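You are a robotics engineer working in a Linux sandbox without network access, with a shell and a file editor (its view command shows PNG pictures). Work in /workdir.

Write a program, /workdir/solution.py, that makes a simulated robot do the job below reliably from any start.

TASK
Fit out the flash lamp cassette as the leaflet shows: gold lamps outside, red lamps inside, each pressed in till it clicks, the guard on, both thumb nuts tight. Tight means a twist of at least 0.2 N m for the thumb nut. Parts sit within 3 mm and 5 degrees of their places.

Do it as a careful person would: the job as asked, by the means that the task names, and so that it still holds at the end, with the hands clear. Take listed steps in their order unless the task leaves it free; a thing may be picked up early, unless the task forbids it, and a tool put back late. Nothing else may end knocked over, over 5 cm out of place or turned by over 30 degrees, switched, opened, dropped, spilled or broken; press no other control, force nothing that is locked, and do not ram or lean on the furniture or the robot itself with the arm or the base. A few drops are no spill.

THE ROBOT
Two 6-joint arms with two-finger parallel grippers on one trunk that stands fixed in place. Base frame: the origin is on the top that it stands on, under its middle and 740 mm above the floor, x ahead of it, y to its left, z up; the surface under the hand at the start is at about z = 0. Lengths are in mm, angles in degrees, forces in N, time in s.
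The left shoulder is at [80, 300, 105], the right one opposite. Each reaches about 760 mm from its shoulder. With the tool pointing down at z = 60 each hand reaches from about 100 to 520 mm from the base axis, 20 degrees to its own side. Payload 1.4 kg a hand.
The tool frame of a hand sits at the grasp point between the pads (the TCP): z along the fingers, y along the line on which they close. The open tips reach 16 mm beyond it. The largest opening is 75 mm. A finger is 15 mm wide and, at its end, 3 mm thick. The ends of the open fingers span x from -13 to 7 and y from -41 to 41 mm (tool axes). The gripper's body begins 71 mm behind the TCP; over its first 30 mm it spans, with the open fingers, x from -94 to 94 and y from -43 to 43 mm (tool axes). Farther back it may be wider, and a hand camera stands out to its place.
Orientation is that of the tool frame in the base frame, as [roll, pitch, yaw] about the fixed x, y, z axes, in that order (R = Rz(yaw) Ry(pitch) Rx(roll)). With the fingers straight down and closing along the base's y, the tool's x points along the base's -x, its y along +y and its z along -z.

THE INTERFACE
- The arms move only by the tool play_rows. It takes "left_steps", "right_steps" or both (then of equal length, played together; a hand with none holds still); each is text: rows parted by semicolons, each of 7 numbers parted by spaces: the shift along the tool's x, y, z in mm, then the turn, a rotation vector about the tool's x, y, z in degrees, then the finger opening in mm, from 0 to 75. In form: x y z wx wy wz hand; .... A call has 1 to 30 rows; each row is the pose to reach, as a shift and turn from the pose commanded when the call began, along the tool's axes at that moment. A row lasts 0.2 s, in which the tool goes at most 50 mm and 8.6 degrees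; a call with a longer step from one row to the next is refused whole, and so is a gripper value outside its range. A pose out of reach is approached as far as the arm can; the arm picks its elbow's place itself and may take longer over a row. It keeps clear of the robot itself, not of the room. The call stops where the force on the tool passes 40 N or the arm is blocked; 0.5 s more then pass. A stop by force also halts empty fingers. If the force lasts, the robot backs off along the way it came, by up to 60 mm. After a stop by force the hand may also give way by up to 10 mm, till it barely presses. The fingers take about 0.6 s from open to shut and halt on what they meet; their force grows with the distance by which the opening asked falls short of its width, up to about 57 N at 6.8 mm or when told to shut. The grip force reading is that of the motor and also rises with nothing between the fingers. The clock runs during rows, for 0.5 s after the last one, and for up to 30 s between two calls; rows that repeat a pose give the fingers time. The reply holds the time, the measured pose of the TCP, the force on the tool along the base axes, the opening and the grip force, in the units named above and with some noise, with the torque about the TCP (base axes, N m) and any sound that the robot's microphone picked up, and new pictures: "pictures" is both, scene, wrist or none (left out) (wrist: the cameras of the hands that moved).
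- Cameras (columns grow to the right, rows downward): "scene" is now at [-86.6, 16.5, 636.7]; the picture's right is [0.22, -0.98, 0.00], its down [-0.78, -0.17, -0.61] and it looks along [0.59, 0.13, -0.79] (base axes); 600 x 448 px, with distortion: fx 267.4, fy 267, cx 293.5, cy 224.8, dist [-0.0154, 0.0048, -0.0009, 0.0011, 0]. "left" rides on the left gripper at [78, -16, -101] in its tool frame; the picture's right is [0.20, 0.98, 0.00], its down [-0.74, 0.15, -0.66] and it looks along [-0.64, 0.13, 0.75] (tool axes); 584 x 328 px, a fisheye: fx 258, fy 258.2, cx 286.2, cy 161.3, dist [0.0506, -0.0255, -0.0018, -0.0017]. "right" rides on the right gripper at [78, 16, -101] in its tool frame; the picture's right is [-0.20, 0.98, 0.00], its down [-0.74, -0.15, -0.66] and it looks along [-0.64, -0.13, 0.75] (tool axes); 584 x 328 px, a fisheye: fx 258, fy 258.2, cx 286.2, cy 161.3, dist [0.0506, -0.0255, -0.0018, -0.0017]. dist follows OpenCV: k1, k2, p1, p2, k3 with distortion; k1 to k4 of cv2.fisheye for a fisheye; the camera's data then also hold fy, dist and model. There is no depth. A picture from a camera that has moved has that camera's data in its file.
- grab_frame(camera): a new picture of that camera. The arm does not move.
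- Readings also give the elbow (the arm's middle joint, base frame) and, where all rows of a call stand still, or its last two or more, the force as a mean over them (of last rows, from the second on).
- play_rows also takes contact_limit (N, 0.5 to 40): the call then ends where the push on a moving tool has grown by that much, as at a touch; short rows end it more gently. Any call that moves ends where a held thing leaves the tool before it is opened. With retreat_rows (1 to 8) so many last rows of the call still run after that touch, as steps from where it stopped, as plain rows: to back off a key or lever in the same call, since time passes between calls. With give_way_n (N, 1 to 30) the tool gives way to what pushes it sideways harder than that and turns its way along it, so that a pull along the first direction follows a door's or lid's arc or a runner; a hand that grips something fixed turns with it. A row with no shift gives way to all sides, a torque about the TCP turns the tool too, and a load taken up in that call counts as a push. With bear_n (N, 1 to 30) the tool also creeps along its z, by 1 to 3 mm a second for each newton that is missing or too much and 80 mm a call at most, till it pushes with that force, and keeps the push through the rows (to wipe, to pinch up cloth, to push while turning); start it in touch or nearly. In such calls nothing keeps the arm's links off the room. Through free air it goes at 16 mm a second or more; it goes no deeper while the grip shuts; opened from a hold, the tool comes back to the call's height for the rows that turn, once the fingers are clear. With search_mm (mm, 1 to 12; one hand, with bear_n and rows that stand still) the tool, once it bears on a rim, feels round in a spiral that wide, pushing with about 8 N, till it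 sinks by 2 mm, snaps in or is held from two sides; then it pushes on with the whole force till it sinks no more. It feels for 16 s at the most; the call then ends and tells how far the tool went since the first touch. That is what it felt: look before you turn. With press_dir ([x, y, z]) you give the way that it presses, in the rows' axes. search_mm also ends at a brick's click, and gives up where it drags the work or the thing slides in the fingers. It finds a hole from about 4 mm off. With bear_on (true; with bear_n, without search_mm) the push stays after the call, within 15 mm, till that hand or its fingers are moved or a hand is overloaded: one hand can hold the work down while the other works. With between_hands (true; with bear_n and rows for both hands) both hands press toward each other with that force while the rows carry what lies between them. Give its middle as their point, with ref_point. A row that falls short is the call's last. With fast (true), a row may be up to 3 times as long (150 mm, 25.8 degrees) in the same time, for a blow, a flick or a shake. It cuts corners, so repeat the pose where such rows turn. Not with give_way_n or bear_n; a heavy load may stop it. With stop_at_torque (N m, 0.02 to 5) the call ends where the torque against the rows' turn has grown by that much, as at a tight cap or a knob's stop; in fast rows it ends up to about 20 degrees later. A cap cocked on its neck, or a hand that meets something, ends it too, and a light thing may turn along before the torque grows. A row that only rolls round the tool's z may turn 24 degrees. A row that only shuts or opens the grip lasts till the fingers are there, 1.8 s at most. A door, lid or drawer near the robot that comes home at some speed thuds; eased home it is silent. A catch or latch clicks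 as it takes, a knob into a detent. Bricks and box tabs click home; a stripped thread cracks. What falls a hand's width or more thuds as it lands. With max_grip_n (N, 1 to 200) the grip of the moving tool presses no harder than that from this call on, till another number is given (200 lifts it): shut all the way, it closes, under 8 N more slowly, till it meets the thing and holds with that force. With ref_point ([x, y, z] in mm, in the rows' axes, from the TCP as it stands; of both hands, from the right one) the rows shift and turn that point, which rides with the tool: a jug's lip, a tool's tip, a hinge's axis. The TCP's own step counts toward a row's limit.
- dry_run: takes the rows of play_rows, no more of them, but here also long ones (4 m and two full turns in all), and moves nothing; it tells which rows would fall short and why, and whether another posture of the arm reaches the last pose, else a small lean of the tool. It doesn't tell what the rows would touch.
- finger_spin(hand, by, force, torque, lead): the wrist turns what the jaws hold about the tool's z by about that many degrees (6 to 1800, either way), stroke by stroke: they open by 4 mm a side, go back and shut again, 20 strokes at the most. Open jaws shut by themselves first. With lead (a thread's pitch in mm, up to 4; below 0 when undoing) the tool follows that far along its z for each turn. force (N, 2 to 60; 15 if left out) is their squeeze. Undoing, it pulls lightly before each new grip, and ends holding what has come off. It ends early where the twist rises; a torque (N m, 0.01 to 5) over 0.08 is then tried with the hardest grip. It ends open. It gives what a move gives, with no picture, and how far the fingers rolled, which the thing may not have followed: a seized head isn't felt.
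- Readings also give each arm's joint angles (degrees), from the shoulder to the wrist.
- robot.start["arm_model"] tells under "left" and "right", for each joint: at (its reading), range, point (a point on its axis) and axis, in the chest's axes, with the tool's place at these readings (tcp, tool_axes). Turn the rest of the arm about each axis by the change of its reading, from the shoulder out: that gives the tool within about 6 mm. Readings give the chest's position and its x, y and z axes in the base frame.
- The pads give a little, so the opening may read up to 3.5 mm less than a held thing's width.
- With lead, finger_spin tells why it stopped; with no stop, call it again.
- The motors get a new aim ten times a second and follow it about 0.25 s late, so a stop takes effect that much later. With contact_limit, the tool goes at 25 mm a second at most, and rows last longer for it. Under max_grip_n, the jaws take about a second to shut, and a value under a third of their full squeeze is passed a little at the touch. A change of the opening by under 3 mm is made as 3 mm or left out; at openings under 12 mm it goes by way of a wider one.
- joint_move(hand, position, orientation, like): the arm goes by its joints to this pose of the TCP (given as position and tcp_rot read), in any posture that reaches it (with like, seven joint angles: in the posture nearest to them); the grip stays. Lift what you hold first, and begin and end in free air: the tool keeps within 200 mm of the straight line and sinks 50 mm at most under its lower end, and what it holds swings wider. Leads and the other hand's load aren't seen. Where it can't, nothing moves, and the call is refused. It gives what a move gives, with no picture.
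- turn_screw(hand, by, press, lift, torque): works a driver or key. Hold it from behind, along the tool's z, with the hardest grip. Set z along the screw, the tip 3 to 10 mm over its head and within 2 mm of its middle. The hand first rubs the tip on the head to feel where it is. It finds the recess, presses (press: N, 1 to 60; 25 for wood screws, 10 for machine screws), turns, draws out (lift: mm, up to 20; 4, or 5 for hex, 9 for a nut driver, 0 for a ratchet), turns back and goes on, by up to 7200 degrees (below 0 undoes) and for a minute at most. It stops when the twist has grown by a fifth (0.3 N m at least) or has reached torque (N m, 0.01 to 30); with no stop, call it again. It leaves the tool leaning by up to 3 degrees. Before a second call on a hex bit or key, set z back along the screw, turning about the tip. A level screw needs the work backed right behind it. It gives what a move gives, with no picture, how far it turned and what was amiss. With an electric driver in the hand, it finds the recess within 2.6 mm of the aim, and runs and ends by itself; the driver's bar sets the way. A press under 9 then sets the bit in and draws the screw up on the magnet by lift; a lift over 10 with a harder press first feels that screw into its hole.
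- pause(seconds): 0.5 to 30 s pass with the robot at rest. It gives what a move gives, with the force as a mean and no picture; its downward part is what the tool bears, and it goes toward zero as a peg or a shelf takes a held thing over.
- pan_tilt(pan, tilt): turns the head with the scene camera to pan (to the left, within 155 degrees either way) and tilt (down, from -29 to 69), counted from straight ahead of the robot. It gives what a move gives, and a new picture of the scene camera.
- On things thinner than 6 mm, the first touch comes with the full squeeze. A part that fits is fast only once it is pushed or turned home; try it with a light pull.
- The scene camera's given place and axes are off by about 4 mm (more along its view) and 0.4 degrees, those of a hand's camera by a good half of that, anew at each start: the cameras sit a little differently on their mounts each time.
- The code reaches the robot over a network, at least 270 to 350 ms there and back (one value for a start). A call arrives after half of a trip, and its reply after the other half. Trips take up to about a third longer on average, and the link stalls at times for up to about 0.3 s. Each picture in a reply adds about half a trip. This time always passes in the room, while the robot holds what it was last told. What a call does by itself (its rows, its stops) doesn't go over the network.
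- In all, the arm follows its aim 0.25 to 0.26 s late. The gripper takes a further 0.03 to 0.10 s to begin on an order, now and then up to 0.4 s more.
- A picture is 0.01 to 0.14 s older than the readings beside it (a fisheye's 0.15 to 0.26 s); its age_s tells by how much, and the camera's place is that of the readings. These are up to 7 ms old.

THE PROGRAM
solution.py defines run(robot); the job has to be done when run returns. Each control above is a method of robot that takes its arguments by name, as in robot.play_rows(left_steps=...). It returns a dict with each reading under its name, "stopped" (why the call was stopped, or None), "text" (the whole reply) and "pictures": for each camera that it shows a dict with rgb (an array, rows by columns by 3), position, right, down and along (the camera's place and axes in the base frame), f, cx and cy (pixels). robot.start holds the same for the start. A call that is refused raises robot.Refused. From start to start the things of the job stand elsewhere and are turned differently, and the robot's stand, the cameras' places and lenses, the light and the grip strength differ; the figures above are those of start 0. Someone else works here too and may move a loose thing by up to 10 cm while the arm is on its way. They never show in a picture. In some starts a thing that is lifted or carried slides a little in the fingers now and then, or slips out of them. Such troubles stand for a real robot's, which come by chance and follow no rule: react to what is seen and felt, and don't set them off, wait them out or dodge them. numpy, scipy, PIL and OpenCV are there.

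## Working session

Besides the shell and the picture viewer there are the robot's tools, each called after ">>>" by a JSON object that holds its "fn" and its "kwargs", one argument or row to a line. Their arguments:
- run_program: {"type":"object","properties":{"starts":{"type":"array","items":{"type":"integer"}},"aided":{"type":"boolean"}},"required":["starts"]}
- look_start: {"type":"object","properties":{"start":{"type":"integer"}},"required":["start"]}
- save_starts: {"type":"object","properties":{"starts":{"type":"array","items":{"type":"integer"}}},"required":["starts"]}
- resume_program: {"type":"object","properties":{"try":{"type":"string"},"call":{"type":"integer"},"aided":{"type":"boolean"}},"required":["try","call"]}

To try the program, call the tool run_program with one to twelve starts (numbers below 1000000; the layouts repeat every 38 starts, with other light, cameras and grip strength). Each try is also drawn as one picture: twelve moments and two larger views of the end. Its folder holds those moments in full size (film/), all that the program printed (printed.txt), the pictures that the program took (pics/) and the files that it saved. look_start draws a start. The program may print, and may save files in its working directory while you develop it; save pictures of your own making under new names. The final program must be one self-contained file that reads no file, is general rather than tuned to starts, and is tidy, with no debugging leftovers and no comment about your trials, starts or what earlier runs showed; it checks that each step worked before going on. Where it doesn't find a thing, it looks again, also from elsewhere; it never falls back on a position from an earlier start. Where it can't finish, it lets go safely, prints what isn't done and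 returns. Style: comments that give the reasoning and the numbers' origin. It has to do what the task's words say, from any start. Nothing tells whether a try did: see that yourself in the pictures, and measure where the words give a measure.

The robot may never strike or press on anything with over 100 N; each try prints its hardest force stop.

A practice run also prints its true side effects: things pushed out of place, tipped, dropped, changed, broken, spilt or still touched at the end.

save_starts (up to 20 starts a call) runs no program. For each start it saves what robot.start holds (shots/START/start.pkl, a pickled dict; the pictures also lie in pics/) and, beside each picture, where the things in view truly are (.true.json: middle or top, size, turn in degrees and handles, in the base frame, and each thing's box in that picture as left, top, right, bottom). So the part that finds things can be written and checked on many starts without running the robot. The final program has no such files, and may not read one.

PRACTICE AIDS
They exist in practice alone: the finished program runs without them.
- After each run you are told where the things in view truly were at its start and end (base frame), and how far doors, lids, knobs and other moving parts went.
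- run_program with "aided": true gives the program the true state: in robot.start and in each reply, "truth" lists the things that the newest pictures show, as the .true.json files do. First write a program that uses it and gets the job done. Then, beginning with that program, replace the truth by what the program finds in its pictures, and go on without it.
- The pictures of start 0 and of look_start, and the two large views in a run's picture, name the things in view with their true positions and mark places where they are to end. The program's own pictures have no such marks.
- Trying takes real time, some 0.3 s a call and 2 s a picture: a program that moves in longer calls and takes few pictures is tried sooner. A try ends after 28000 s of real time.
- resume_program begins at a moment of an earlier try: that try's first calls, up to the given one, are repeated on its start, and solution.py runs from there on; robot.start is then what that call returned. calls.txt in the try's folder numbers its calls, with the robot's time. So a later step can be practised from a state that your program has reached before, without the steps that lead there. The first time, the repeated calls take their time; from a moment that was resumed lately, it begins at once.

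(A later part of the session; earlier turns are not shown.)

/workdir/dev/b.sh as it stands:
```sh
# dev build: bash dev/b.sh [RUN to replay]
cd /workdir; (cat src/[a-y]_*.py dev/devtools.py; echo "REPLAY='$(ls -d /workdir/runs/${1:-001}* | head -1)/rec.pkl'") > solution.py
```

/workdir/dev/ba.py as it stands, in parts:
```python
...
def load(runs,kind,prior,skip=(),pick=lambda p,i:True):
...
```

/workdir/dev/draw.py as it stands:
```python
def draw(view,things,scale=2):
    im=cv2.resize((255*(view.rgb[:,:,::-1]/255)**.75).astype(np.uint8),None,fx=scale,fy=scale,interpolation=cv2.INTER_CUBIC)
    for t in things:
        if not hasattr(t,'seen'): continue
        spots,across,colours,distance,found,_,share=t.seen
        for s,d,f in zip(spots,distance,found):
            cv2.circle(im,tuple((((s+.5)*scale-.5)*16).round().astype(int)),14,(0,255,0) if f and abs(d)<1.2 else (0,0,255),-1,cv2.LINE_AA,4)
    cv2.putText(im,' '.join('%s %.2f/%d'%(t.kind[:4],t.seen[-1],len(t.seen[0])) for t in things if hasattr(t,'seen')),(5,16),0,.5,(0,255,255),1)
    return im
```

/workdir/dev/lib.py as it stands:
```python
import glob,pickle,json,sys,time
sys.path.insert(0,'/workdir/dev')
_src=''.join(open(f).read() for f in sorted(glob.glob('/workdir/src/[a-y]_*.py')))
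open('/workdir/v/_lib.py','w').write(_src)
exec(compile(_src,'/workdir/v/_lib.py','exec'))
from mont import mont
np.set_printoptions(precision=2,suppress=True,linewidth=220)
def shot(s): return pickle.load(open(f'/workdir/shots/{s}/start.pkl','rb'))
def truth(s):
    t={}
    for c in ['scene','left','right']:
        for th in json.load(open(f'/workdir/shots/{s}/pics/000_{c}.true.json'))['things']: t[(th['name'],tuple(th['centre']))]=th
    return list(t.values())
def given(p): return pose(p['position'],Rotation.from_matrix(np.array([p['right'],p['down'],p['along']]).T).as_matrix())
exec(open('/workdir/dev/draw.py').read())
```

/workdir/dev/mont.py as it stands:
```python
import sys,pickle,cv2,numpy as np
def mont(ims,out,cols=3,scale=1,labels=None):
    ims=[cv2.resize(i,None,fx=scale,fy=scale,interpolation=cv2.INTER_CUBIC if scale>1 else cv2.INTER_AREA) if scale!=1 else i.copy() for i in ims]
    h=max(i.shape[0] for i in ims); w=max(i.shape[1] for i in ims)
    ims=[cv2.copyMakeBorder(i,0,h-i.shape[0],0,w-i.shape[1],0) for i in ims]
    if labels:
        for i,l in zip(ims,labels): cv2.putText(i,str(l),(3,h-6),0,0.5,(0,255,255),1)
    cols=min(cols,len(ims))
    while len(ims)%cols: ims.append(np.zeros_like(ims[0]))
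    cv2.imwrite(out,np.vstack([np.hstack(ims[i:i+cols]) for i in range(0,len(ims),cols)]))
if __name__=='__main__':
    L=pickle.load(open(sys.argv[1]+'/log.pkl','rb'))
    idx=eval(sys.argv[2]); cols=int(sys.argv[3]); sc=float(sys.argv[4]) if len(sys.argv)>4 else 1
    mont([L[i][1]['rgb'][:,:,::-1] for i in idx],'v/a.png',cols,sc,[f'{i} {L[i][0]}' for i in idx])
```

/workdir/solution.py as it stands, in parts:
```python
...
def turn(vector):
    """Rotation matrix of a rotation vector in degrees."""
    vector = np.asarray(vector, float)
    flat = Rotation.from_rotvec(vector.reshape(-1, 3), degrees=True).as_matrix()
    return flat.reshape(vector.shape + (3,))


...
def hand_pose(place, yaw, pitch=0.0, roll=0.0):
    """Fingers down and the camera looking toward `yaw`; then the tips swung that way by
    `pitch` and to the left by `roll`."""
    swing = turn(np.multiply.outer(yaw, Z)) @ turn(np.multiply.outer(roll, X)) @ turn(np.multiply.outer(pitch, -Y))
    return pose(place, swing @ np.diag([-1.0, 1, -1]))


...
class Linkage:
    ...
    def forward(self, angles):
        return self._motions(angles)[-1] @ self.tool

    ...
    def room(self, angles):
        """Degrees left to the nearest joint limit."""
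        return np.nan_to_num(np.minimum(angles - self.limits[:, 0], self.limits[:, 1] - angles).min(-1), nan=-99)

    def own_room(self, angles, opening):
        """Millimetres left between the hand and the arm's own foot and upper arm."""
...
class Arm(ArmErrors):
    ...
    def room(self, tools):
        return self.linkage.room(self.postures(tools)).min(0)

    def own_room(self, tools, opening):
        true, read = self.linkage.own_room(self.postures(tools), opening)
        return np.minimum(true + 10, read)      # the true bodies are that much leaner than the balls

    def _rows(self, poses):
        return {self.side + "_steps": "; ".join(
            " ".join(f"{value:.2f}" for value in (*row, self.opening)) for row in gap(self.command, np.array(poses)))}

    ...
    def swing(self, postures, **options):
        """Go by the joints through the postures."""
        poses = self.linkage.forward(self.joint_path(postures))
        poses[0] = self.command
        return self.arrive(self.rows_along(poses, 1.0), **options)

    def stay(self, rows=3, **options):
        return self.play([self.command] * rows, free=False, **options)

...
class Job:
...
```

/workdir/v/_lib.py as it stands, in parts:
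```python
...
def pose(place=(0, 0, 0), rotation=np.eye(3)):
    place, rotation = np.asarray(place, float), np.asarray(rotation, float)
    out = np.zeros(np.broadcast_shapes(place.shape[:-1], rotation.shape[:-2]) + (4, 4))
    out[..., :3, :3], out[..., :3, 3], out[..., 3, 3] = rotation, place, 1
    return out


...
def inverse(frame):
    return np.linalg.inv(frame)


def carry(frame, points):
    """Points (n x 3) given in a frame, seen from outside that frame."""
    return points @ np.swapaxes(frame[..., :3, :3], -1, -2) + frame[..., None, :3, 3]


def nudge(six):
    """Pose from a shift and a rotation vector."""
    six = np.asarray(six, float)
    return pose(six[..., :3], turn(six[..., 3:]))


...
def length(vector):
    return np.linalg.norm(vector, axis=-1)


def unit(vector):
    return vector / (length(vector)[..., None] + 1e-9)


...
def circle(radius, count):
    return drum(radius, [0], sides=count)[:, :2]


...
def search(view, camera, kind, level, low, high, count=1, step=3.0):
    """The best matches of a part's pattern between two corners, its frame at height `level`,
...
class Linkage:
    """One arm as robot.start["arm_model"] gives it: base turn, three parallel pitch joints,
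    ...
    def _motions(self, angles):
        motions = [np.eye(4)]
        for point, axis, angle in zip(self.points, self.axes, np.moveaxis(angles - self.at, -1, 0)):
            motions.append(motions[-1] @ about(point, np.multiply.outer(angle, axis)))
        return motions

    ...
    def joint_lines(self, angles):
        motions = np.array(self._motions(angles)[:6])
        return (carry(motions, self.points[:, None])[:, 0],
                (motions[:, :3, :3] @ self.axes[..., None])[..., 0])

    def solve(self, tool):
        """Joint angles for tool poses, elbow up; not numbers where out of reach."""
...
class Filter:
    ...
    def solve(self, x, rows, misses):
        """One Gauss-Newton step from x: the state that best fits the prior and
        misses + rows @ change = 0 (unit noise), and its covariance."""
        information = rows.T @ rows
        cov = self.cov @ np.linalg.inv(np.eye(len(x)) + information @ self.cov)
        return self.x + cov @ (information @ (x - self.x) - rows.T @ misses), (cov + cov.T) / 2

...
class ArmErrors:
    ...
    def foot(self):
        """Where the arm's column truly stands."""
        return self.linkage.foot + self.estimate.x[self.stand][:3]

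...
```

>>> {"fn": "run_program", "kwargs": {
  "starts": [7,10,16,18,21,28,37,20],
  "aided": true
}}

```text
start 7: the program ran to its end; ended at 979 s after 345 calls; force stops 0; side effects: none; picture: runs/026_start7/film.png
truly, at the start (base frame, mm): lamp cassette middle [369.0, 220.0, 27.0], turned -6.0 degrees; lamp guard middle [407.0, 594.0, 10.0], turned 81.0 degrees; quartz lamp middle [342.0, -150.0, 9.0], turned -88.0 degrees; quartz lamp middle [107.0, -109.0, 9.0], turned -11.0 degrees; quartz lamp middle [436.0, -114.0, 9.0], turned -90.0 degrees; quartz lamp middle [546.0, 66.0, 9.0], turned -89.0 degrees; quartz lamp middle [597.0, -190.0, 9.0], turned -140.0 degrees; thumb nut middle [249.0, 598.0, 9.0], turned -135.0 degrees; thumb nut middle [145.0, 260.0, 9.0], turned 45.0 degrees; terminal block middle [666.0, -358.0, 12.0], turned 98.0 degrees; leaflet middle [698.0, 164.0, 133.0], turned -88.0 degrees; terminal block middle [718.0, -350.0, 12.0], turned 91.0 degrees; parts bin middle [719.0, -360.0, 38.0], turned -86.0 degrees; terminal block middle [770.0, -366.0, 12.0], turned 97.0 degrees
truly, at the end (base frame, mm): lamp cassette middle [369.0, 220.0, 27.0], turned -6.0 degrees; lamp guard middle [369.0, 221.0, 50.0], turned -6.0 degrees; quartz lamp middle [377.0, 296.0, 24.0], turned -6.0 degrees; quartz lamp middle [369.0, 220.0, 24.0], turned -6.0 degrees; quartz lamp middle [373.0, 258.0, 24.0], turned -6.0 degrees; quartz lamp middle [365.0, 183.0, 24.0], turned -6.0 degrees; quartz lamp middle [361.0, 145.0, 24.0], turned 174.0 degrees; thumb nut middle [245.0, 233.0, 53.0], turned -46.0 degrees; thumb nut middle [494.0, 208.0, 53.0], turned -128.0 degrees
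Trying again: the red lamp stays up on the rim of its place.
The cassette is fitted out.

start 10: the program ran to its end; ended at 1529 s after 560 calls; force stops 0; side effects: none; picture: runs/026_start10/film.png
truly, at the start (base frame, mm): lamp cassette middle [365.0, 18.0, 27.0], turned -88.0 degrees; lamp guard middle [428.0, 371.0, 10.0], turned -90.0 degrees; quartz lamp middle [315.0, -324.0, 9.0], turned 77.0 degrees; quartz lamp middle [150.0, 67.0, 9.0], turned 85.0 degrees; quartz lamp middle [399.0, -282.0, 9.0], turned -94.0 degrees; quartz lamp middle [658.0, -238.0, 9.0], turned -150.0 degrees; quartz lamp middle [486.0, -278.0, 9.0], turned -114.0 degrees; thumb nut middle [197.0, 342.0, 9.0], turned 147.0 degrees; leaflet middle [674.0, 115.0, 133.0], turned -86.0 degrees; terminal block middle [666.0, -508.0, 12.0], turned 98.0 degrees; terminal block middle [718.0, -500.0, 12.0], turned 91.0 degrees; parts bin middle [719.0, -510.0, 38.0], turned -86.0 degrees; terminal block middle [770.0, -516.0, 12.0], turned 97.0 degrees
truly, at the end (base frame, mm): lamp cassette middle [365.0, 18.0, 27.0], turned -88.0 degrees; lamp guard middle [366.0, 17.0, 50.0], turned -88.0 degrees; quartz lamp middle [441.0, 20.0, 24.0], turned 92.0 degrees; quartz lamp middle [365.0, 18.0, 24.0], turned 92.0 degrees; quartz lamp middle [403.0, 19.0, 24.0], turned -88.0 degrees; quartz lamp middle [327.0, 17.0, 24.0], turned -88.0 degrees; quartz lamp middle [289.0, 16.0, 24.0], turned -88.0 degrees; thumb nut middle [139.0, 329.0, 9.0], turned 161.0 degrees; thumb nut middle [369.0, -107.0, 53.0], turned 170.0 degrees
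Trying again: the red lamp has slipped out of the fingers.
Trying again: no thumb nut was found within reach.
Trying again: no thumb nut was found within reach.
Trying again: no thumb nut was found within reach.
Trying again: no thumb nut was found within reach.
Trying again: no thumb nut was found within reach.
Trying again: no thumb nut was found within reach.
Trying again: no thumb nut was found within reach.
Trying again: no thumb nut was found within reach.
Stopped: the thumb nut could not be fitted. Not fitted: thumb nut.

start 16: the program ran to its end; ended at 750 s after 253 calls; force stops 0; side effects: none; picture: runs/026_start16/film.png
truly, at the start (base frame, mm): lamp cassette middle [386.0, 213.0, 27.0], turned -78.0 degrees; lamp guard middle [434.0, 539.0, 10.0], turned 82.0 degrees; quartz lamp middle [325.0, -91.0, 9.0], turned -93.0 degrees; quartz lamp middle [109.0, 7.0, 9.0], turned -89.0 degrees; quartz lamp middle [377.0, -177.0, 9.0], turned -84.0 degrees; quartz lamp middle [550.0, -75.0, 9.0], turned 108.0 degrees; quartz lamp middle [444.0, -114.0, 9.0], turned -87.0 degrees; thumb nut middle [153.0, 303.0, 9.0], turned 58.0 degrees; thumb nut middle [224.0, 45.0, 9.0], turned -101.0 degrees; terminal block middle [666.0, -358.0, 12.0], turned 98.0 degrees; leaflet middle [706.0, 295.0, 133.0], turned -82.0 degrees; terminal block middle [718.0, -350.0, 12.0], turned 91.0 degrees; parts bin middle [719.0, -360.0, 38.0], turned -86.0 degrees; terminal block middle [770.0, -366.0, 12.0], turned 97.0 degrees
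truly, at the end (base frame, mm): lamp cassette middle [386.0, 213.0, 27.0], turned -78.0 degrees; lamp guard middle [386.0, 212.0, 50.0], turned 102.0 degrees; quartz lamp middle [460.0, 229.0, 24.0], turned -78.0 degrees; quartz lamp middle [386.0, 213.0, 24.0], turned -78.0 degrees; quartz lamp middle [423.0, 221.0, 24.0], turned -78.0 degrees; quartz lamp middle [349.0, 205.0, 24.0], turned 103.0 degrees; quartz lamp middle [312.0, 197.0, 24.0], turned -77.0 degrees; thumb nut middle [359.0, 335.0, 53.0], turned 101.0 degrees; thumb nut middle [413.0, 91.0, 53.0], turned -45.0 degrees
The cassette is fitted out.

start 18: the program ran to its end; ended at 1497 s after 543 calls; force stops 0; side effects: none; picture: runs/026_start18/film.png
truly, at the start (base frame, mm): lamp cassette middle [383.0, 239.0, 27.0], turned -5.0 degrees; lamp guard middle [543.0, 475.0, 10.0], turned 179.0 degrees; quartz lamp middle [442.0, 42.0, 9.0], turned 178.0 degrees; quartz lamp middle [219.0, -147.0, 9.0], turned -84.0 degrees; quartz lamp middle [339.0, -188.0, 9.0], turned -103.0 degrees; quartz lamp middle [538.0, -132.0, 9.0], turned -85.0 degrees; quartz lamp middle [449.0, -206.0, 9.0], turned -116.0 degrees; thumb nut middle [204.0, 447.0, 9.0], turned -122.0 degrees; thumb nut middle [563.0, 243.0, 9.0], turned -125.0 degrees; leaflet middle [710.0, 94.0, 133.0], turned -94.0 degrees; parts bin middle [719.0, -460.0, 38.0], turned -86.0 degrees
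truly, at the end (base frame, mm): lamp cassette middle [383.0, 239.0, 27.0], turned -5.0 degrees; lamp guard middle [595.0, 451.0, 10.0], turned 179.0 degrees; quartz lamp middle [389.0, 314.0, 24.0], turned 175.0 degrees; quartz lamp middle [383.0, 239.0, 24.0], turned -5.0 degrees; quartz lamp middle [386.0, 276.0, 24.0], turned -5.0 degrees; quartz lamp middle [380.0, 201.0, 24.0], turned -5.0 degrees; quartz lamp middle [377.0, 163.0, 24.0], turned 176.0 degrees; thumb nut middle [204.0, 447.0, 9.0], turned -122.0 degrees; thumb nut middle [563.0, 243.0, 9.0], turned -125.0 degrees
Trying again: the red lamp stays up on the rim of its place.
Trying again: no guard was found within reach.
Trying again: no guard was found within reach.
Trying again: no guard was found within reach.
Trying again: no guard was found within reach.
Trying again: no guard was found within reach.
Trying again: no guard was found within reach.
Trying again: no guard was found within reach.
Trying again: no guard was found within reach.
Stopped: the guard could not be fitted. Not fitted: guard, thumb nut, thumb nut.

start 21: the program ran to its end; ended at 1339 s after 471 calls; force stops 0; side effects: none; picture: runs/026_start21/film.png
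truly, at the start (base frame, mm): lamp cassette middle [428.0, 131.0, 27.0], turned -112.0 degrees; lamp guard middle [432.0, 511.0, 10.0], turned 71.0 degrees; quartz lamp middle [93.0, -46.0, 9.0], turned -86.0 degrees; quartz lamp middle [316.0, -303.0, 9.0], turned 140.0 degrees; quartz lamp middle [297.0, -117.0, 9.0], turned 162.0 degrees; quartz lamp middle [531.0, -287.0, 9.0], turned -107.0 degrees; quartz lamp middle [451.0, -167.0, 9.0], turned 81.0 degrees; thumb nut middle [177.0, 202.0, 9.0], turned 50.0 degrees; parts bin middle [719.0, -460.0, 38.0], turned -86.0 degrees; leaflet middle [726.0, 49.0, 133.0], turned -92.0 degrees
truly, at the end (base frame, mm): lamp cassette middle [428.0, 131.0, 27.0], turned -112.0 degrees; lamp guard middle [427.0, 130.0, 50.0], turned 68.0 degrees; quartz lamp middle [498.0, 102.0, 24.0], turned 68.0 degrees; quartz lamp middle [463.0, 116.0, 24.0], turned -112.0 degrees; quartz lamp middle [428.0, 131.0, 24.0], turned -112.0 degrees; quartz lamp middle [392.0, 145.0, 24.0], turned -112.0 degrees; quartz lamp middle [357.0, 159.0, 24.0], turned 68.0 degrees; thumb nut middle [133.0, 365.0, 9.0], turned -110.0 degrees; thumb nut middle [381.0, 15.0, 53.0], turned -176.0 degrees
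Trying again: the gold lamp has slipped out of the fingers.
Trying again: no thumb nut was found within reach.
Trying again: no thumb nut was found within reach.
Trying again: no thumb nut was found within reach.
Trying again: no thumb nut was found within reach.
Trying again: no thumb nut was found within reach.
Trying again: no thumb nut was found within reach.
Trying again: no thumb nut was found within reach.
Trying again: no thumb nut was found within reach.
Stopped: the thumb nut could not be fitted. Not fitted: thumb nut.

start 28: the program ran to its end; ended at 928 s after 315 calls; force stops 0; side effects: none; picture: runs/026_start28/film.png
truly, at the start (base frame, mm): lamp cassette middle [428.0, 123.0, 27.0], turned -81.0 degrees; lamp guard middle [393.0, 486.0, 10.0], turned -6.0 degrees; quartz lamp middle [188.0, 1.0, 9.0], turned 125.0 degrees; quartz lamp middle [241.0, -249.0, 9.0], turned -101.0 degrees; quartz lamp middle [350.0, -239.0, 9.0], turned -62.0 degrees; quartz lamp middle [608.0, -212.0, 9.0], turned -53.0 degrees; quartz lamp middle [462.0, -177.0, 9.0], turned -102.0 degrees; thumb nut middle [372.0, 322.0, 9.0], turned -69.0 degrees; leaflet middle [721.0, 124.0, 133.0], turned -94.0 degrees; parts bin middle [719.0, -460.0, 38.0], turned -86.0 degrees
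truly, at the end (base frame, mm): lamp cassette middle [428.0, 123.0, 27.0], turned -81.0 degrees; lamp guard middle [428.0, 123.0, 50.0], turned -80.0 degrees; quartz lamp middle [503.0, 136.0, 24.0], turned 99.0 degrees; quartz lamp middle [428.0, 123.0, 24.0], turned 100.0 degrees; quartz lamp middle [465.0, 129.0, 24.0], turned -81.0 degrees; quartz lamp middle [390.0, 117.0, 24.0], turned 99.0 degrees; quartz lamp middle [353.0, 111.0, 24.0], turned -80.0 degrees; thumb nut middle [448.0, 0.0, 53.0], turned -41.0 degrees; thumb nut middle [407.0, 247.0, 53.0], turned 51.0 degrees
The cassette is fitted out.

start 37: the program ran to its end; ended at 1396 s after 492 calls; force stops 0; side effects: none; picture: runs/026_start37/film.png
truly, at the start (base frame, mm): lamp cassette middle [341.0, 115.0, 27.0], turned 50.0 degrees; lamp guard middle [398.0, 526.0, 10.0], turned -50.0 degrees; quartz lamp middle [333.0, -270.0, 9.0], turned 86.0 degrees; quartz lamp middle [235.0, -298.0, 9.0], turned -70.0 degrees; quartz lamp middle [381.0, -181.0, 9.0], turned -88.0 degrees; quartz lamp middle [615.0, -290.0, 9.0], turned -130.0 degrees; quartz lamp middle [480.0, -245.0, 9.0], turned -86.0 degrees; thumb nut middle [108.0, 411.0, 9.0], turned -104.0 degrees; thumb nut middle [206.0, 435.0, 9.0], turned -167.0 degrees; parts bin middle [719.0, -460.0, 38.0], turned -86.0 degrees
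truly, at the end (base frame, mm): lamp cassette middle [341.0, 115.0, 27.0], turned 50.0 degrees; lamp guard middle [341.0, 115.0, 50.0], turned -130.0 degrees; quartz lamp middle [399.0, 66.0, 24.0], turned 50.0 degrees; quartz lamp middle [341.0, 115.0, 24.0], turned 50.0 degrees; quartz lamp middle [370.0, 91.0, 24.0], turned -130.0 degrees; quartz lamp middle [311.0, 140.0, 24.0], turned -130.0 degrees; quartz lamp middle [282.0, 164.0, 24.0], turned -130.0 degrees; thumb nut middle [260.0, 19.0, 53.0], turned -118.0 degrees
Trying again: no thumb nut was found within reach.
Trying again: no thumb nut was found within reach.
Trying again: no thumb nut was found within reach.
Trying again: the left arm was short of its goal.
Trying again: the left arm was short of its goal.
Trying again: no thumb nut was found within reach.
Trying again: no thumb nut was found within reach.
Trying again: no thumb nut was found within reach.
Stopped: the thumb nut could not be fitted. Not fitted: thumb nut.

start 20: the program ran to its end; ended at 964 s after 331 calls; force stops 0; side effects: none; picture: runs/026_start20/film.png
truly, at the start (base frame, mm): lamp cassette middle [402.0, 264.0, 27.0], turned -7.0 degrees; lamp guard middle [390.0, 620.0, 10.0], turned 174.0 degrees; quartz lamp middle [364.0, -125.0, 9.0], turned -74.0 degrees; quartz lamp middle [281.0, -177.0, 9.0], turned 82.0 degrees; quartz lamp middle [155.0, -23.0, 9.0], turned 68.0 degrees; quartz lamp middle [520.0, -138.0, 9.0], turned -101.0 degrees; quartz lamp middle [437.0, -84.0, 9.0], turned -93.0 degrees; thumb nut middle [151.0, 255.0, 9.0], turned 95.0 degrees; thumb nut middle [273.0, 426.0, 9.0], turned -14.0 degrees; terminal block middle [666.0, -358.0, 12.0], turned 98.0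 degrees; leaflet middle [718.0, 228.0, 133.0], turned -85.0 degrees; terminal block middle [718.0, -350.0, 12.0], turned 91.0 degrees; parts bin middle [719.0, -360.0, 38.0], turned -86.0 degrees; terminal block middle [770.0, -366.0, 12.0], turned 97.0 degrees
truly, at the end (base frame, mm): lamp cassette middle [402.0, 264.0, 27.0], turned -7.0 degrees; lamp guard middle [403.0, 264.0, 50.0], turned 174.0 degrees; quartz lamp middle [411.0, 339.0, 24.0], turned -7.0 degrees; quartz lamp middle [407.0, 301.0, 24.0], turned 173.0 degrees; quartz lamp middle [402.0, 264.0, 24.0], turned 173.0 degrees; quartz lamp middle [398.0, 226.0, 24.0], turned 173.0 degrees; quartz lamp middle [394.0, 188.0, 24.0], turned -7.0 degrees; thumb nut middle [278.0, 278.0, 53.0], turned 166.0 degrees; thumb nut middle [526.0, 249.0, 53.0], turned 39.0 degrees
Trying again: the red lamp stays up on the rim of its place.
The cassette is fitted out.
```

```bash
cd /workdir && for s in 10 21 37; do echo == $s; awk '/DONE thumb/{f=1} f' runs/026_start$s/log.txt | grep -v '^  \[' | grep -v 'probe\|friction\|^stock' | cut -c1-150 | head -34; done
```

```text
== 10
DONE thumb nut
   
   
   
spot [240. 695.  10.]
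  pic 090 sweep  | 
spot [ 240. -625.   10.]
  pic 091 sweep  | 
spot [130. 475.  10.]
  pic 092 sweep  | 
spot [ 130. -405.   10.]
  pic 093 sweep  | 
spot [ 130. -515.   10.]
  pic 094 sweep  | 
spot [240. 585.  10.]
  pic 095 sweep  | 
spot [ 130. -625.   10.]
  pic 096 sweep  | 
spot [130. 695.  10.]
  pic 097 sweep  | 
spot [130. 585.  10.]
  pic 098 sweep  | 
spot [ 570. -625.   10.]
  pic 099 sweep  | 
spot [ 460. -625.   10.]
  pic 100 sweep  | 
spot [ 350. -625.   10.]
  pic 101 sweep  | 
spot [350. 695.  10.]
  pic 102 sweep  | 
spot [460.  35.  10.]
  pic 103 sweep  | 
spot [460. -75.  10.]
  pic 104 sweep  | 
== 21
DONE thumb nut
   
   
   
spot [ 240. -625.   10.]
  pic 077 sweep  | 
spot [ 130. -625.   10.]
  pic 078 sweep  | 
spot [ 350. -625.   10.]
  pic 079 sweep  | 
spot [ 460. -625.   10.]
  pic 080 sweep  | 
spot [ 570. -625.   10.]
  pic 081 sweep  | 
spot [240. 585.  10.]
  pic 082 sweep  | 
spot [240. 695.  10.]
  pic 083 sweep  | 
spot [350. 695.  10.]
  pic 084 sweep  | 
spot [130. 475.  10.]
  pic 085 sweep  | 
spot [ 130. -515.   10.]
  pic 086 sweep  | 
spot [570. 255.  10.]
  pic 087 sweep  | 
spot [570. 145.  10.]
  pic 088 sweep  | 
spot [460. 255.  10.]
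  pic 089 sweep  | 
spot [ 240. -515.   10.]
  pic 090 sweep  | 
spot [570.  35.  10.]
  pic 091 sweep  | 
== 37
DONE thumb nut
   
   
   
spot [240. 695.  10.]
  pic 076 sweep  | 
spot [ 240. -625.   10.]
  pic 077 sweep  | 
spot [ 130. -625.   10.]
  pic 078 sweep  | 
spot [ 130. -405.   10.]
  pic 079 sweep  | 
spot [ 350. -625.   10.]
  pic 080 sweep  | 
spot [ 460. -625.   10.]
  pic 081 sweep  | 
spot [ 570. -625.   10.]
  pic 082 sweep  | 
spot [130. 475.  10.]
  pic 083 sweep  | 
spot [ 130. -515.   10.]
  pic 084 sweep  | 
spot [240. 585.  10.]
  pic 085 sweep  | 
spot [460. 255.  10.]
  pic 086 sweep  | 
spot [130. 695.  10.]
  pic 087 sweep  | 
spot [130. 585.  10.]
  pic 088 sweep  | 
spot [350. 695.  10.]
  pic 089 sweep  | 
spot [460. 145.  10.]
  pic 090 sweep  | 
```

```bash
cd /workdir && awk '/DONE gold/{f++} f>1' runs/026_start18/log.txt | cut -c1-170 | head -40
```

```text
DONE gold lamp
  [ 466.8] r 23 [ 221.5 -545.9  134.4] F [ 2.1 -2.5  1.4] w 30.0 g 0 tw -0.02    
stock: cassette 0.78 [375. 233.] leaflet 1.00 [604.  90.]
   guard 0.95 540,469 guard 0.72 540,445 nut 0.85 561,238
  [ 472.1] l 11 [524.5 393.5  88.3] F [-3.7 -0.6 -1.4] w 74.7 g 0 tw -0.00    
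find guard 0.90:0.99 0.74:0.99
  pic 063 find guar 0.99/265 | guar [543 475  10]/179/0 err [-8.5  3.1 -0. ]
  [ 474.2] l  3 [524.5 393.9  88.6] F [-2.2 -0.5 -0.6] w 39.6 g 0 tw -0.01    
PLAN guard left home cost 2.1 {'_pitch': 14.0, '_back': 0.0} [534.5 478.1] -> [374.4 240.6] 0.0
  [ 478.8] l 14 [532.5 474.6  39.2] F [-9.6 -2.9 -2.6] w 39.6 g 0 tw 0.00    
  pic 064 see guar 0.13/415 | guar [595 451  10]/179/0 err [-60.5  27.1  -0. ]
  [ 480.7] l  4 [549.1 481.9  48.1] F [-9.2 -3.2 -3.1] w 39.6 g 0 tw 0.12    
  [ 482.6] l  5 [534.3 476.2  96.1] F [1.8 0.6 1.1] w 39.6 g 0 tw 0.00    
  [ 484.5] l  5 [517.1 404.9  90.9] F [6.2 0.9 2.2] w 74.7 g 0 tw -0.05    
find guard 0.53:0.94 0.48:0.94
  pic 065 find guar 0.99/287 | guar [595 451  10]/179/0 err [-18.9   2.3  -1.2]
  [ 486.7] l  3 [514.2 404.7  93.8] F [4.5 0.8 1.2] w 39.6 g 0 tw 0.01    
PLAN guard left home cost inf {'_pitch': -10.0, '_back': 0.0} [576.1 453.3] -> [373.8 240.5] 0.0
  [ 488.6] l  4 [524.8 368.5  87.5] F [ 2.6 -0.1  1.4] w 74.7 g 0 tw 0.00    
find guard 0.59:0.98 0.50:0.98
  pic 066 find guar 0.97/243 | guar [595 451  10]/179/0 err [-9.1  3.6  1.7]
  [ 490.7] l  3 [524.4 369.2  81.4] F [2.2 0.  0.7] w 39.6 g 0 tw 0.05    
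PLAN guard left home cost inf {'_pitch': -10.0, '_back': 0.0} [585.9 454.6] -> [373.7 240.4] 0.0
  [ 495.5] l 19 [-12.7 573.2 132.7] F [-0.5  2.1  0.5] w 39.6 g 0 tw 0.03    
stock: cassette 0.80 [378. 230.] leaflet 1.00 [604.  90.]
   guard 0.92 597,445 guard 0.71 597,418 nut 0.88 204,436 nut 0.81 564,235
  [ 501.4] l 10 [227.9 532.8 139.4] F [ 0.1 -0.1 -0.6] w 39.6 g 0 tw 0.01    
  [ 504.2] r 10 [ -21.8 -585.8  129.3] F [-0.1 -1.6  0.7] w 30.0 g 0 tw -0.02    
stock: cassette 0.83 [372. 236.] leaflet 1.00 [604.  90.]
   guard 0.96 591,448 guard 0.78 591,421 nut 0.89 558,241
  [ 509.9] r  9 [ 210.4 -568.7  142.6] F [-0.6  1.1 -0.9] w 75.1 g 0 tw 0.03    
spot [ 240. -625.   10.]
  pic 067 sweep  | 
  [ 512.2] l  6 [214.5 637.1 140.3] F [-1.7 -4.7 -2.5] w 74.7 g 0 tw 0.05    
spot [240. 695.  10.]
  pic 068 sweep  | 
  [ 514.6] l  6 [226.4 534.3 133.9] F [1.7 2.6 1.3] w 74.7 g 0 tw 0.00    
  [ 516.7] r  6 [ 117.8 -563.   141.2] F [ 0.6 -2.5  1.3] w 75.1 g 0 tw -0.00    
spot [ 130. -625.   10.]
  pic 069 sweep  | 
```

```bash
cd /workdir && for s in 10 21 37; do echo == $s; awk '/DONE thumb/{f=1} /TROUBLE/{if(f&&++n>'$([ $s = 37 ] && echo 4 || echo 0)')exit} f' runs/026_start$s/log.txt | grep -v '^  \[' | grep -v 'probe\|friction\|^stock\|^ *$' | sed 's/  pic \([0-9]*\) sweep.*/#\1/; s/spot \[ *\([0-9-]*\)\. *\([0-9-]*\)\..*/\1,\2/' | cut -c1-150 | tr '\n' ' '; echo; done
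```

```text
== 10
DONE thumb nut 240,695 #090 240,-625 #091 130,475 #092 130,-405 #093 130,-515 #094 240,585 #095 130,-625 #096 130,695 #097 130,585 #098 570,-625 #099 460,-625 #100 350,-625 #101 350,695 #102 460,35 #103 460,-75 #104 460,145 #105 240,-515 #106 570,-515 #107 130,-185 #108 570,585 #109 240,475 #110 
== 21
DONE thumb nut 240,-625 #077 130,-625 #078 350,-625 #079 460,-625 #080 570,-625 #081 240,585 #082 240,695 #083 350,695 #084 130,475 #085 130,-515 #086 570,255 #087 570,145 #088 460,255 #089 240,-515 #090 570,35 #091 240,475 #092 460,35 #093 130,585 #094 130,-185 #095 
== 37
DONE thumb nut 240,695 #076 240,-625 #077 130,-625 #078 130,-405 #079 350,-625 #080 460,-625 #081 570,-625 #082 130,475 #083 130,-515 #084 240,585 #085 460,255 #086 130,695 #087 130,585 #088 350,695 #089 460,145 #090 460,35 #091 240,-515 #092 570,145 #093 350,255 #094 130,-185 #095 240,475 #096 350,-75 #097 350,35 #098 TROUBLE no thumb nut was found within reach 240,695 #099 240,-625 #100 130,-625 #101 130,-405 #102 350,-625 #103 460,-625 #104 570,-625 #105 130,475 #106 130,-515 #107 240,585 #108 460,255 #109 130,695 #110 130,585 #111 350,695 #112 460,145 #113 460,35 #114 240,-515 #115 570,145 #116 350,255 #117 130,-185 #118 240,475 #119 350,-75 #120 350,35 #121 TROUBLE no thumb nut was found within reach 240,695 #122 240,-625 #123 130,-625 #124 130,-405 #125 350,-625 #126 460,-625 #127 570,-625 #128 130,475 #129 130,-515 #130 240,585 #131 460,255 #132 130,695 #133 130,585 #134 350,695 #135 460,145 #136 240,-515 #137 460,35 #138 570,145 #139 350,255 #140 130,-185 #141 240,475 #142 350,-75 #143 350,35 #144 TROUBLE no thumb nut was found within reach 240,695 #145 130,-625 #146 240,-625 #147 130,-405 #148 350,-625 #149 460,-625 #150 570,-625 #151 130,475 #152 find nut 1.00:1.00   pic 153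 find nut 1.00/35 | nut [108 411   9]/-104/0 err [-1.5 -0.4 -0. ]   refused row 2 of 4 + 2 [101.8 409.9  41.5]   refused row 3 of 4 + 2 [102.8 410.   42.5]   refused row 3 of 4 + 2 [103.6 410.2  43.1]   refused row 3 of 4 + 2 [103.2 410.7  42.9]   refused row 9 of 9 + 2 [105.6 408.1  43.1]   refused row 3 of 4 + 2 [104.  410.2  43. ]   refused row 3 of 4 + 2 [103.9 410.7  43.1]   refused row 9 of 9 + 2 [105.2 408.4  43. ]   refused row 9 of 9 + 2 [105.9 407.7  43.1]   refused row 3 of 4 + 2 [104.  409.8  43.1] PLAN nut left RELAY cost 3.3 {'_pitch': -30.0} [106.5 410.6] -> [240. 320.] 0   pic 154 see nut 1.00/46 | nut [108 411   9]/-104/0 err [-1.2  0.3 -0. ] TROUBLE the left arm was short of its goal 
```

```bash
cd /workdir && cat dev/km.py | head -20; python3 - <<'E'
import cv2,numpy as np
ims=[cv2.resize(cv2.imread(f'/workdir/runs/026_start{s}/k{k:03d}.jpg'),None,fx=.6,fy=.6) for s,k in ((10,92),(21,85),(37,83),(37,152))]
cv2.imwrite('/workdir/v/a.png',np.vstack([np.hstack(ims[:2]),np.hstack(ims[2:])]))
E
awk '/pic 153/{f=1} f' runs/026_start37/log.txt | grep -v refused | head -12 | cut -c1-260
```

```text
import sys,cv2
sys.path.insert(0,'/workdir/dev')
from mont import mont
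idx=eval(sys.argv[2]); cols=int(sys.argv[3]) if len(sys.argv)>3 else 3; sc=float(sys.argv[4]) if len(sys.argv)>4 else .5
import glob
d=sorted(glob.glob('/workdir/runs/'+sys.argv[1]+'*'))[0]
mont([i for i in (cv2.imread(d+'/k%03d.jpg'%i) for i in idx) if i is not None],'/workdir/v/a.png',cols,sc)
  pic 153 find nut 1.00/35 | nut [108 411   9]/-104/0 err [-1.5 -0.4 -0. ]
  [1006.8] l  3 [107.6 413.2 105.4] F [1.2 0.3 0.6] w 43.9 g 0 tw -0.01    
PLAN nut left RELAY cost 3.3 {'_pitch': -30.0} [106.5 410.6] -> [240. 320.] 0
  [1024.4] l 21 [106.3 410.9  42.9] F [-0.3  0.7  1.2] w 43.9 g 0 tw -0.03     row 13 (row 13: the arm would meet the robot's body; short by 4.0 mm and 1.0 degrees)
  pic 154 see nut 1.00/46 | nut [108 411   9]/-104/0 err [-1.2  0.3 -0. ]
  [1025.7] l 13 [104.5 409.5  42.2] F [0.  0.2 1.3] w 43.9 g 0 tw -0.01     row 1 (row 1: the arm would meet the robot's body; short by 5.0 mm and 0.0 degrees)
  [1027.6] l  3 [104.  409.4  41.9] F [-0.8 -0.5 -0.1] w 0.0 g 39 tw -0.02    
  [1029.7] l  3 [104.1 409.4  41.8] F [-0.1  0.2  0.1] w 44.4 g 0 tw 0.02    
  [1030.7] l  6 [103.5 408.6  43. ] F [-0.6  0.1 -0.8] w 44.4 g 0 tw 0.03     row 1 (row 1: the arm would meet the robot's body; short by 7.0 mm and 0.0 degrees)
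TROUBLE the left arm was short of its goal
  [1032.2] l  3 [103.5 408.6  43. ] F [-0.  -0.1 -0.5] w 44.4 g 0 tw -0.00    
  [1033.5] l  5 [104.  409.2  47.8] F [-0.5  1.  -1.1] w 44.4 g 0 tw -0.01     row 2 (row 2: the arm would meet the robot's body; short by 14.0 mm and 0.0 degrees)
```

View /workdir/v/a.png

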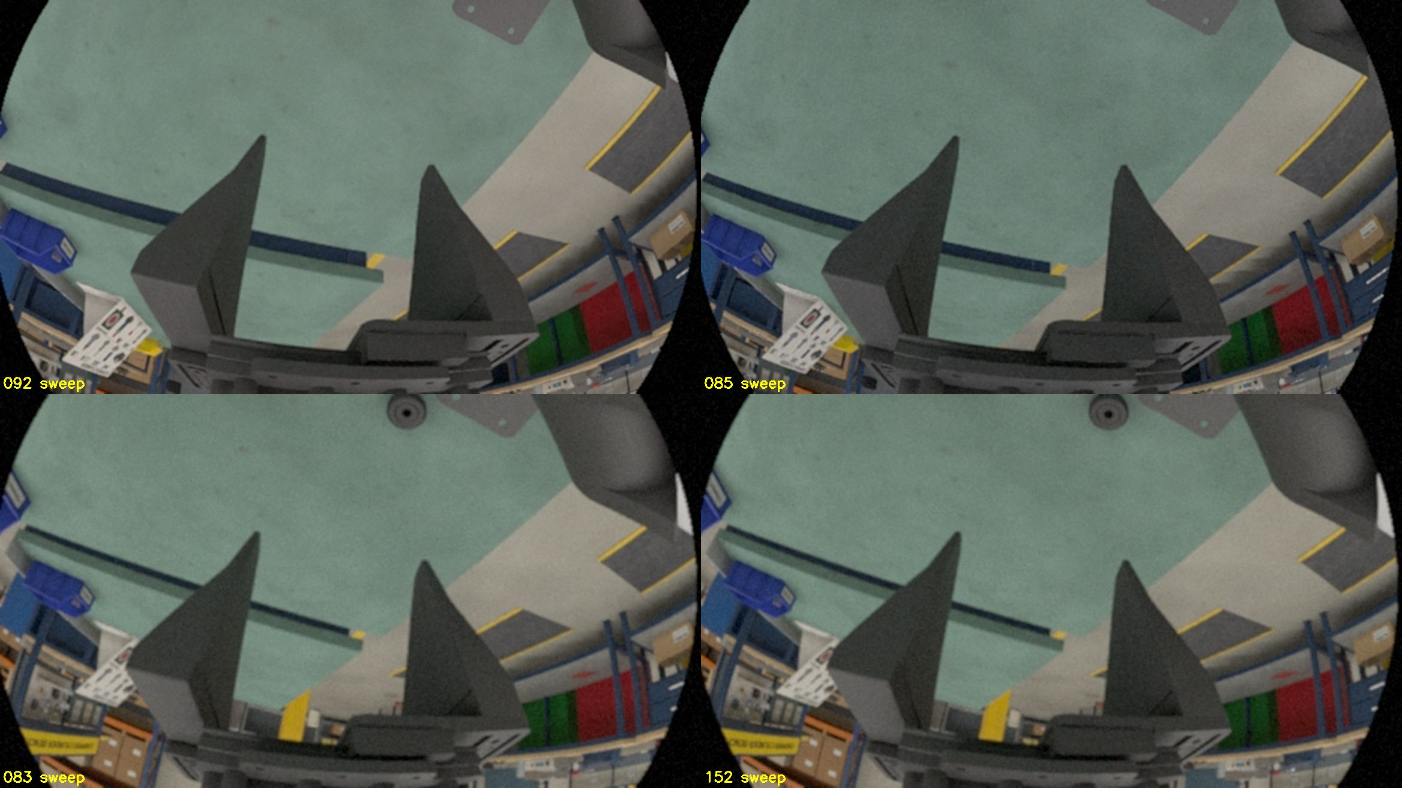

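```bash
cd /workdir && cat > dev/t55.py <<'E'
# model's own_room at the poses that dry runs refused
exec(open('/workdir/dev/lib.py').read())
def parts(L,angles,opening):
    finger=L.FINGER_BALLS+(0,opening/2,0,0); balls=np.concatenate([L.HAND_BALLS*(1,np.sign(L.foot[1]),1,1),finger,finger*(1,-1,1,1)])
    m=L._motions(angles); c=carry(m[-1]@L.tool,balls[:,:3]); a=length(np.maximum(np.abs(c-L.foot)-L.FOOT_BOX,0))-balls[:,3]
    u=carry(inverse(m[2]),c)-L.points[1]; b=length(u-np.clip(u,0,Z*L.upper[1]))-L.UPPER_RADIUS-balls[:,3]
    return 'foot b%d %.0f upper b%d %.0f'%(a.argmin(),a.min(),b.argmin(),b.min())
for d in sys.argv[1:]:
    f=open('/workdir/runs/'+d+'/rec.pkl','rb'); st=pickle.load(f)[1]; LK={s:Linkage(st,s) for s in('left','right')}; last=st; n=0
    while True:
        try: name,r,k=pickle.load(f)
        except EOFError: break
        if name=='dry_run':
            side='left' if 'left_steps' in k else 'right'; L=LK[side]
            rows=np.array([[float(v) for v in x.split()] for x in k[side+'_steps'].split(';')])
            T=pose(last[side+'_position'],Rotation.from_euler('xyz',last[side+'_tcp_rot'],degrees=True).as_matrix())@nudge(rows[:,:6])
            m=re.search(r'fall short: row ([\d, ]+) \(row \d+: ([^;]*); short by ([\d.]+) mm and ([\d.]+)',r['text'])
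            if m and n<16:
                n+=1; i=int(m[1].split(',')[0])-1; a=L.solve(T[i]); print(side[0],m[1],'/',len(T),m[2][-12:],m[3],m[4],T[i,:3,3].round(),a.round(),parts(L,a,last[side+'_gripper_width']))
        elif 'left_position' in r: last=r
E
python3 dev/t55.py 026_start37 026_start7 026_start20 026_start16 026_start28
```

```text
l 3, 4, 5, 6 / 6 robot's body 4.0 0.0 [104. 408.  69.] [-48. -24. 138.  71.  94. -40.] foot b6 6 upper b7 15
l 4, 5, 6 / 6 robot's body 14.0 1.0 [105. 408.  58.] [-43. -17. 138.  69.  98. -35.] foot b6 3 upper b7 17
l 4, 5, 6 / 6 robot's body 12.0 3.0 [106. 409.  59.] [-40.  -9. 135.  71. 101. -31.] foot b6 5 upper b0 20
l 4, 5, 6 / 6 robot's body 14.0 4.0 [105. 409.  58.] [-38. -15. 138.  70. 101. -38.] foot b6 1 upper b7 16
l 10, 11 / 11 robot's body 10.0 3.0 [105. 400.  47.] [-64.   5. 129.  73.  92.   3.] foot b4 2 upper b0 5
l 4, 5, 6 / 6 robot's body 9.0 4.0 [107. 410.  61.] [-37.  -1. 133.  74. 104. -27.] foot b6 7 upper b0 18
l 4, 5, 6 / 6 robot's body 12.0 5.0 [107. 410.  60.] [-35.  -7. 136.  72. 104. -33.] foot b6 4 upper b7 23
l 10, 11 / 11 robot's body 5.0 2.0 [105. 402.  49.] [-60.  10. 127.  76.  94.  -2.] foot b4 6 upper b0 4
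l 10, 11 / 11 robot's body 15.0 2.0 [106. 399.  46.] [-68.  -1. 132.  71.  90.   8.] foot b4 -4 upper b0 10
l 4, 5, 6 / 6 robot's body 7.0 3.0 [106. 409.  61.] [-42.  -4. 132.  73. 101. -25.] foot b6 9 upper b0 12
l 5, 6 / 6 he shoulder) 31.0 145.0 [409. 267.  84.] [ 10.  16.  95.  67.  86. -88.] foot b2 261 upper b3 192
```

```bash
cd /workdir && cat dev/xb.sh; cat > dev/x8.py <<'E'
def run(robot):
    job = Job(robot); left, right = job.arms; L = left.linkage
    out = open('dry.pkl', 'wb'); rng = np.random.default_rng(1)
    right.swing([right.cruise + right.linkage.senses * [-55, 0, 0, 0, 0, 0]])
    left.swing([left.cruise], opening=44); left.stay(opening=44)
    for sector, count in ((-45, 150), (0, 200), (40, 350), (80, 350)):
        left.swing([left.cruise + L.senses * [sector, 0, 0, 0, 0, 0]]); n = 0
        while n < count:
            b = sector + rng.uniform(-23, 23); yaw = b + rng.uniform(-90, 90); pitch = rng.uniform(-42, 5); z = rng.choice([13, 13, 13, 40, 80])
            tools = hand_pose(L.foot + np.outer(np.arange(220, 20, -5), turn(Z * b) @ X) + z * Z, yaw, pitch)
            a = L.solve(tools); ok = np.cumprod(L.room(a) > 1).astype(bool)
            if ok.sum() < 5: continue
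            tools, a = tools[ok], a[ok]; own = L.own_room(a, 44)
            if own[0] < 30 or own.min() > -8: continue
            first = np.argmax(own < 30); tools = tools[max(first - 1, 0):][:24]
            rows = [*L.forward(np.linspace(left.angles, a[0], 5)[1:]), *tools]
            try: t = robot.dry_run(**left._rows(rows))['text']
            except robot.Refused as e: t = 'REFUSED ' + str(e)
            pickle.dump((np.array(rows), t), out); out.flush(); n += 1
E
bash dev/xb.sh x8 022; tail -3 solution.py
```

```text
cd /workdir; (cat src/[a-g]_*.py dev/devtools.py dev/x_common.py dev/$1.py; echo "REPLAY='$(ls -d /workdir/runs/${2:-001}* | head -1)/rec.pkl'") > solution.py
            except robot.Refused as e: t = 'REFUSED ' + str(e)
            pickle.dump((np.array(rows), t), out); out.flush(); n += 1
REPLAY='/workdir/runs/022_start0/rec.pkl'
```

>>> {"fn": "run_program", "kwargs": {
  "starts": [21],
  "aided": true
}}

```text
start 21: the program crashed; ended at 0 s after 0 calls; force stops 0; side effects: none; picture: runs/027_start21/film.png
truly, at the start (base frame, mm): lamp cassette middle [428.0, 131.0, 27.0], turned -112.0 degrees; lamp guard middle [432.0, 511.0, 10.0], turned 71.0 degrees; quartz lamp middle [93.0, -46.0, 9.0], turned -86.0 degrees; quartz lamp middle [316.0, -303.0, 9.0], turned 140.0 degrees; quartz lamp middle [297.0, -117.0, 9.0], turned 162.0 degrees; quartz lamp middle [531.0, -287.0, 9.0], turned -107.0 degrees; quartz lamp middle [451.0, -167.0, 9.0], turned 81.0 degrees; thumb nut middle [177.0, 202.0, 9.0], turned 50.0 degrees; parts bin middle [719.0, -460.0, 38.0], turned -86.0 degrees; leaflet middle [726.0, 49.0, 133.0], turned -92.0 degrees
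truly, at the end (base frame, mm): lamp cassette middle [428.0, 131.0, 27.0], turned -112.0 degrees; lamp guard middle [432.0, 511.0, 10.0], turned 71.0 degrees; quartz lamp middle [93.0, -46.0, 9.0], turned -86.0 degrees; quartz lamp middle [316.0, -303.0, 9.0], turned 140.0 degrees; quartz lamp middle [297.0, -117.0, 9.0], turned 162.0 degrees; quartz lamp middle [531.0, -287.0, 9.0], turned -107.0 degrees; quartz lamp middle [451.0, -167.0, 9.0], turned 81.0 degrees; thumb nut middle [177.0, 202.0, 9.0], turned 50.0 degrees; parts bin middle [719.0, -460.0, 38.0], turned -86.0 degrees; leaflet middle [726.0, 49.0, 133.0], turned -92.0 degrees
Traceback (most recent call last):
  File "solution.py", line 965, in <module>
    for _c, _n in ((Job, '__init__'), (ArmErrors, 'note'), (Filter, 'loosen'), (Filter, 'learn'), (Thing, 'put'), (Thing, 'doubt'), (Job, 'see'), (Job, 'find')):
                    ^^^
NameError: name 'Job' is not defined
```

```bash
cd /workdir && bash dev/b.sh 022 && cat dev/x8.py >> solution.py
```

```text
(no output)
```

>>> {"fn": "run_program", "kwargs": {
  "starts": [21],
  "aided": true
}}

```text
start 21: the program ran to its end; ended at 387 s after 1057 calls; force stops 0; side effects: none; picture: runs/028_start21/film.png
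truly, at the start (base frame, mm): lamp cassette middle [428.0, 131.0, 27.0], turned -112.0 degrees; lamp guard middle [432.0, 511.0, 10.0], turned 71.0 degrees; quartz lamp middle [93.0, -46.0, 9.0], turned -86.0 degrees; quartz lamp middle [316.0, -303.0, 9.0], turned 140.0 degrees; quartz lamp middle [297.0, -117.0, 9.0], turned 162.0 degrees; quartz lamp middle [531.0, -287.0, 9.0], turned -107.0 degrees; quartz lamp middle [451.0, -167.0, 9.0], turned 81.0 degrees; thumb nut middle [177.0, 202.0, 9.0], turned 50.0 degrees; parts bin middle [719.0, -460.0, 38.0], turned -86.0 degrees; leaflet middle [726.0, 49.0, 133.0], turned -92.0 degrees
truly, at the end (base frame, mm): lamp cassette middle [428.0, 131.0, 27.0], turned -112.0 degrees; lamp guard middle [432.0, 511.0, 10.0], turned 71.0 degrees; quartz lamp middle [93.0, -46.0, 9.0], turned -86.0 degrees; quartz lamp middle [316.0, -303.0, 9.0], turned 140.0 degrees; quartz lamp middle [297.0, -117.0, 9.0], turned 162.0 degrees; quartz lamp middle [531.0, -287.0, 9.0], turned -107.0 degrees; quartz lamp middle [451.0, -167.0, 9.0], turned 81.0 degrees; thumb nut middle [177.0, 202.0, 9.0], turned 50.0 degrees
```

```bash
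cd /workdir && cat > dev/t56.py <<'E'
# boundary poses of the controller's own-body rule, from all dry-run experiments
_n=__name__; __name__='x'; exec(open('/workdir/dev/t52.py').read().split('def model')[0]); __name__=_n
old=len(W); f=open(glob.glob('/workdir/runs/028*')[0]+'/dry.pkl','rb'); more=[]; why={}; PASS=[]
while True:
    try: tools,t=pickle.load(f)
    except EOFError: break
    m=re.search(r'fall short: row ([\d, ]+) \(row \d+: ([^;]*); short by ([\d.]+) mm and ([\d.]+)',t)
    k='ok' if not m else m[2][:20]+('@way' if int(m[1].split(',')[0])<=5 else ''); why[k]=why.get(k,0)+1
    if not m: PASS.append(tools[-1])
    if m and 'meet' in k and '@' not in k and float(m[3])<=6:
        i=int(m[1].split(',')[0])-1; Q=tools[i].copy(); Q[:3,3]+=unit(tools[i-1,:3,3]-Q[:3,3])*float(m[3]); P,_=L.joint_lines(L.solve(Q))
        more.append((pose(-L.foot)@Q,P[1]-L.foot,P[2]-L.foot,44))
print(why); T,S,E,W=(np.concatenate([a,[m[i] for m in more]]) for i,a in enumerate((T,S,E,W)))
A=L.solve(pose(L.foot)@T); e=np.array([L.own_room(a,w) for a,w in zip(A,W)])
if __name__=='__main__':
    print(np.percentile(e[:old],[1,5,25,50,75,95,99]).round(),np.percentile(e[old:],[1,5,25,50,75,95,99]).round())
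    im=np.full((640,1280,3),255,np.uint8)
    for k,(lo,hi) in enumerate(((0,20),(20,100))):
        o=np.array([160+640*k,320]); cv2.rectangle(im,tuple(o-(100,260)),tuple(o+(100,260)),(0,0,0))
        for t,x in zip(T[old:],e[old:]):
            if lo<t[2,3]<hi: cv2.circle(im,tuple((o+t[:2,3]*(2.5,-2.5)).astype(int)),3,(0,0,255) if x>10 else (0,160,255) if x>4 else (0,160,0) if x>-4 else (255,0,0),-1)
    cv2.imwrite('/workdir/v/a.png',im)
E
python3 dev/t56.py
```

```text
{'the arm would meet the': 770, 'joint 4 at its end (1 @1': 318, 'the arm would meet the@1': 23, 'joint 4 at its end (1 ': 9} 720
701 889
{'the arm would meet t': 1047, 'the arm would meet t@way': 3}
[-8. -5. -2.  0.  2.  6.  9.] [-12.  -9.  -3.   0.   3.   7.  12.]
```

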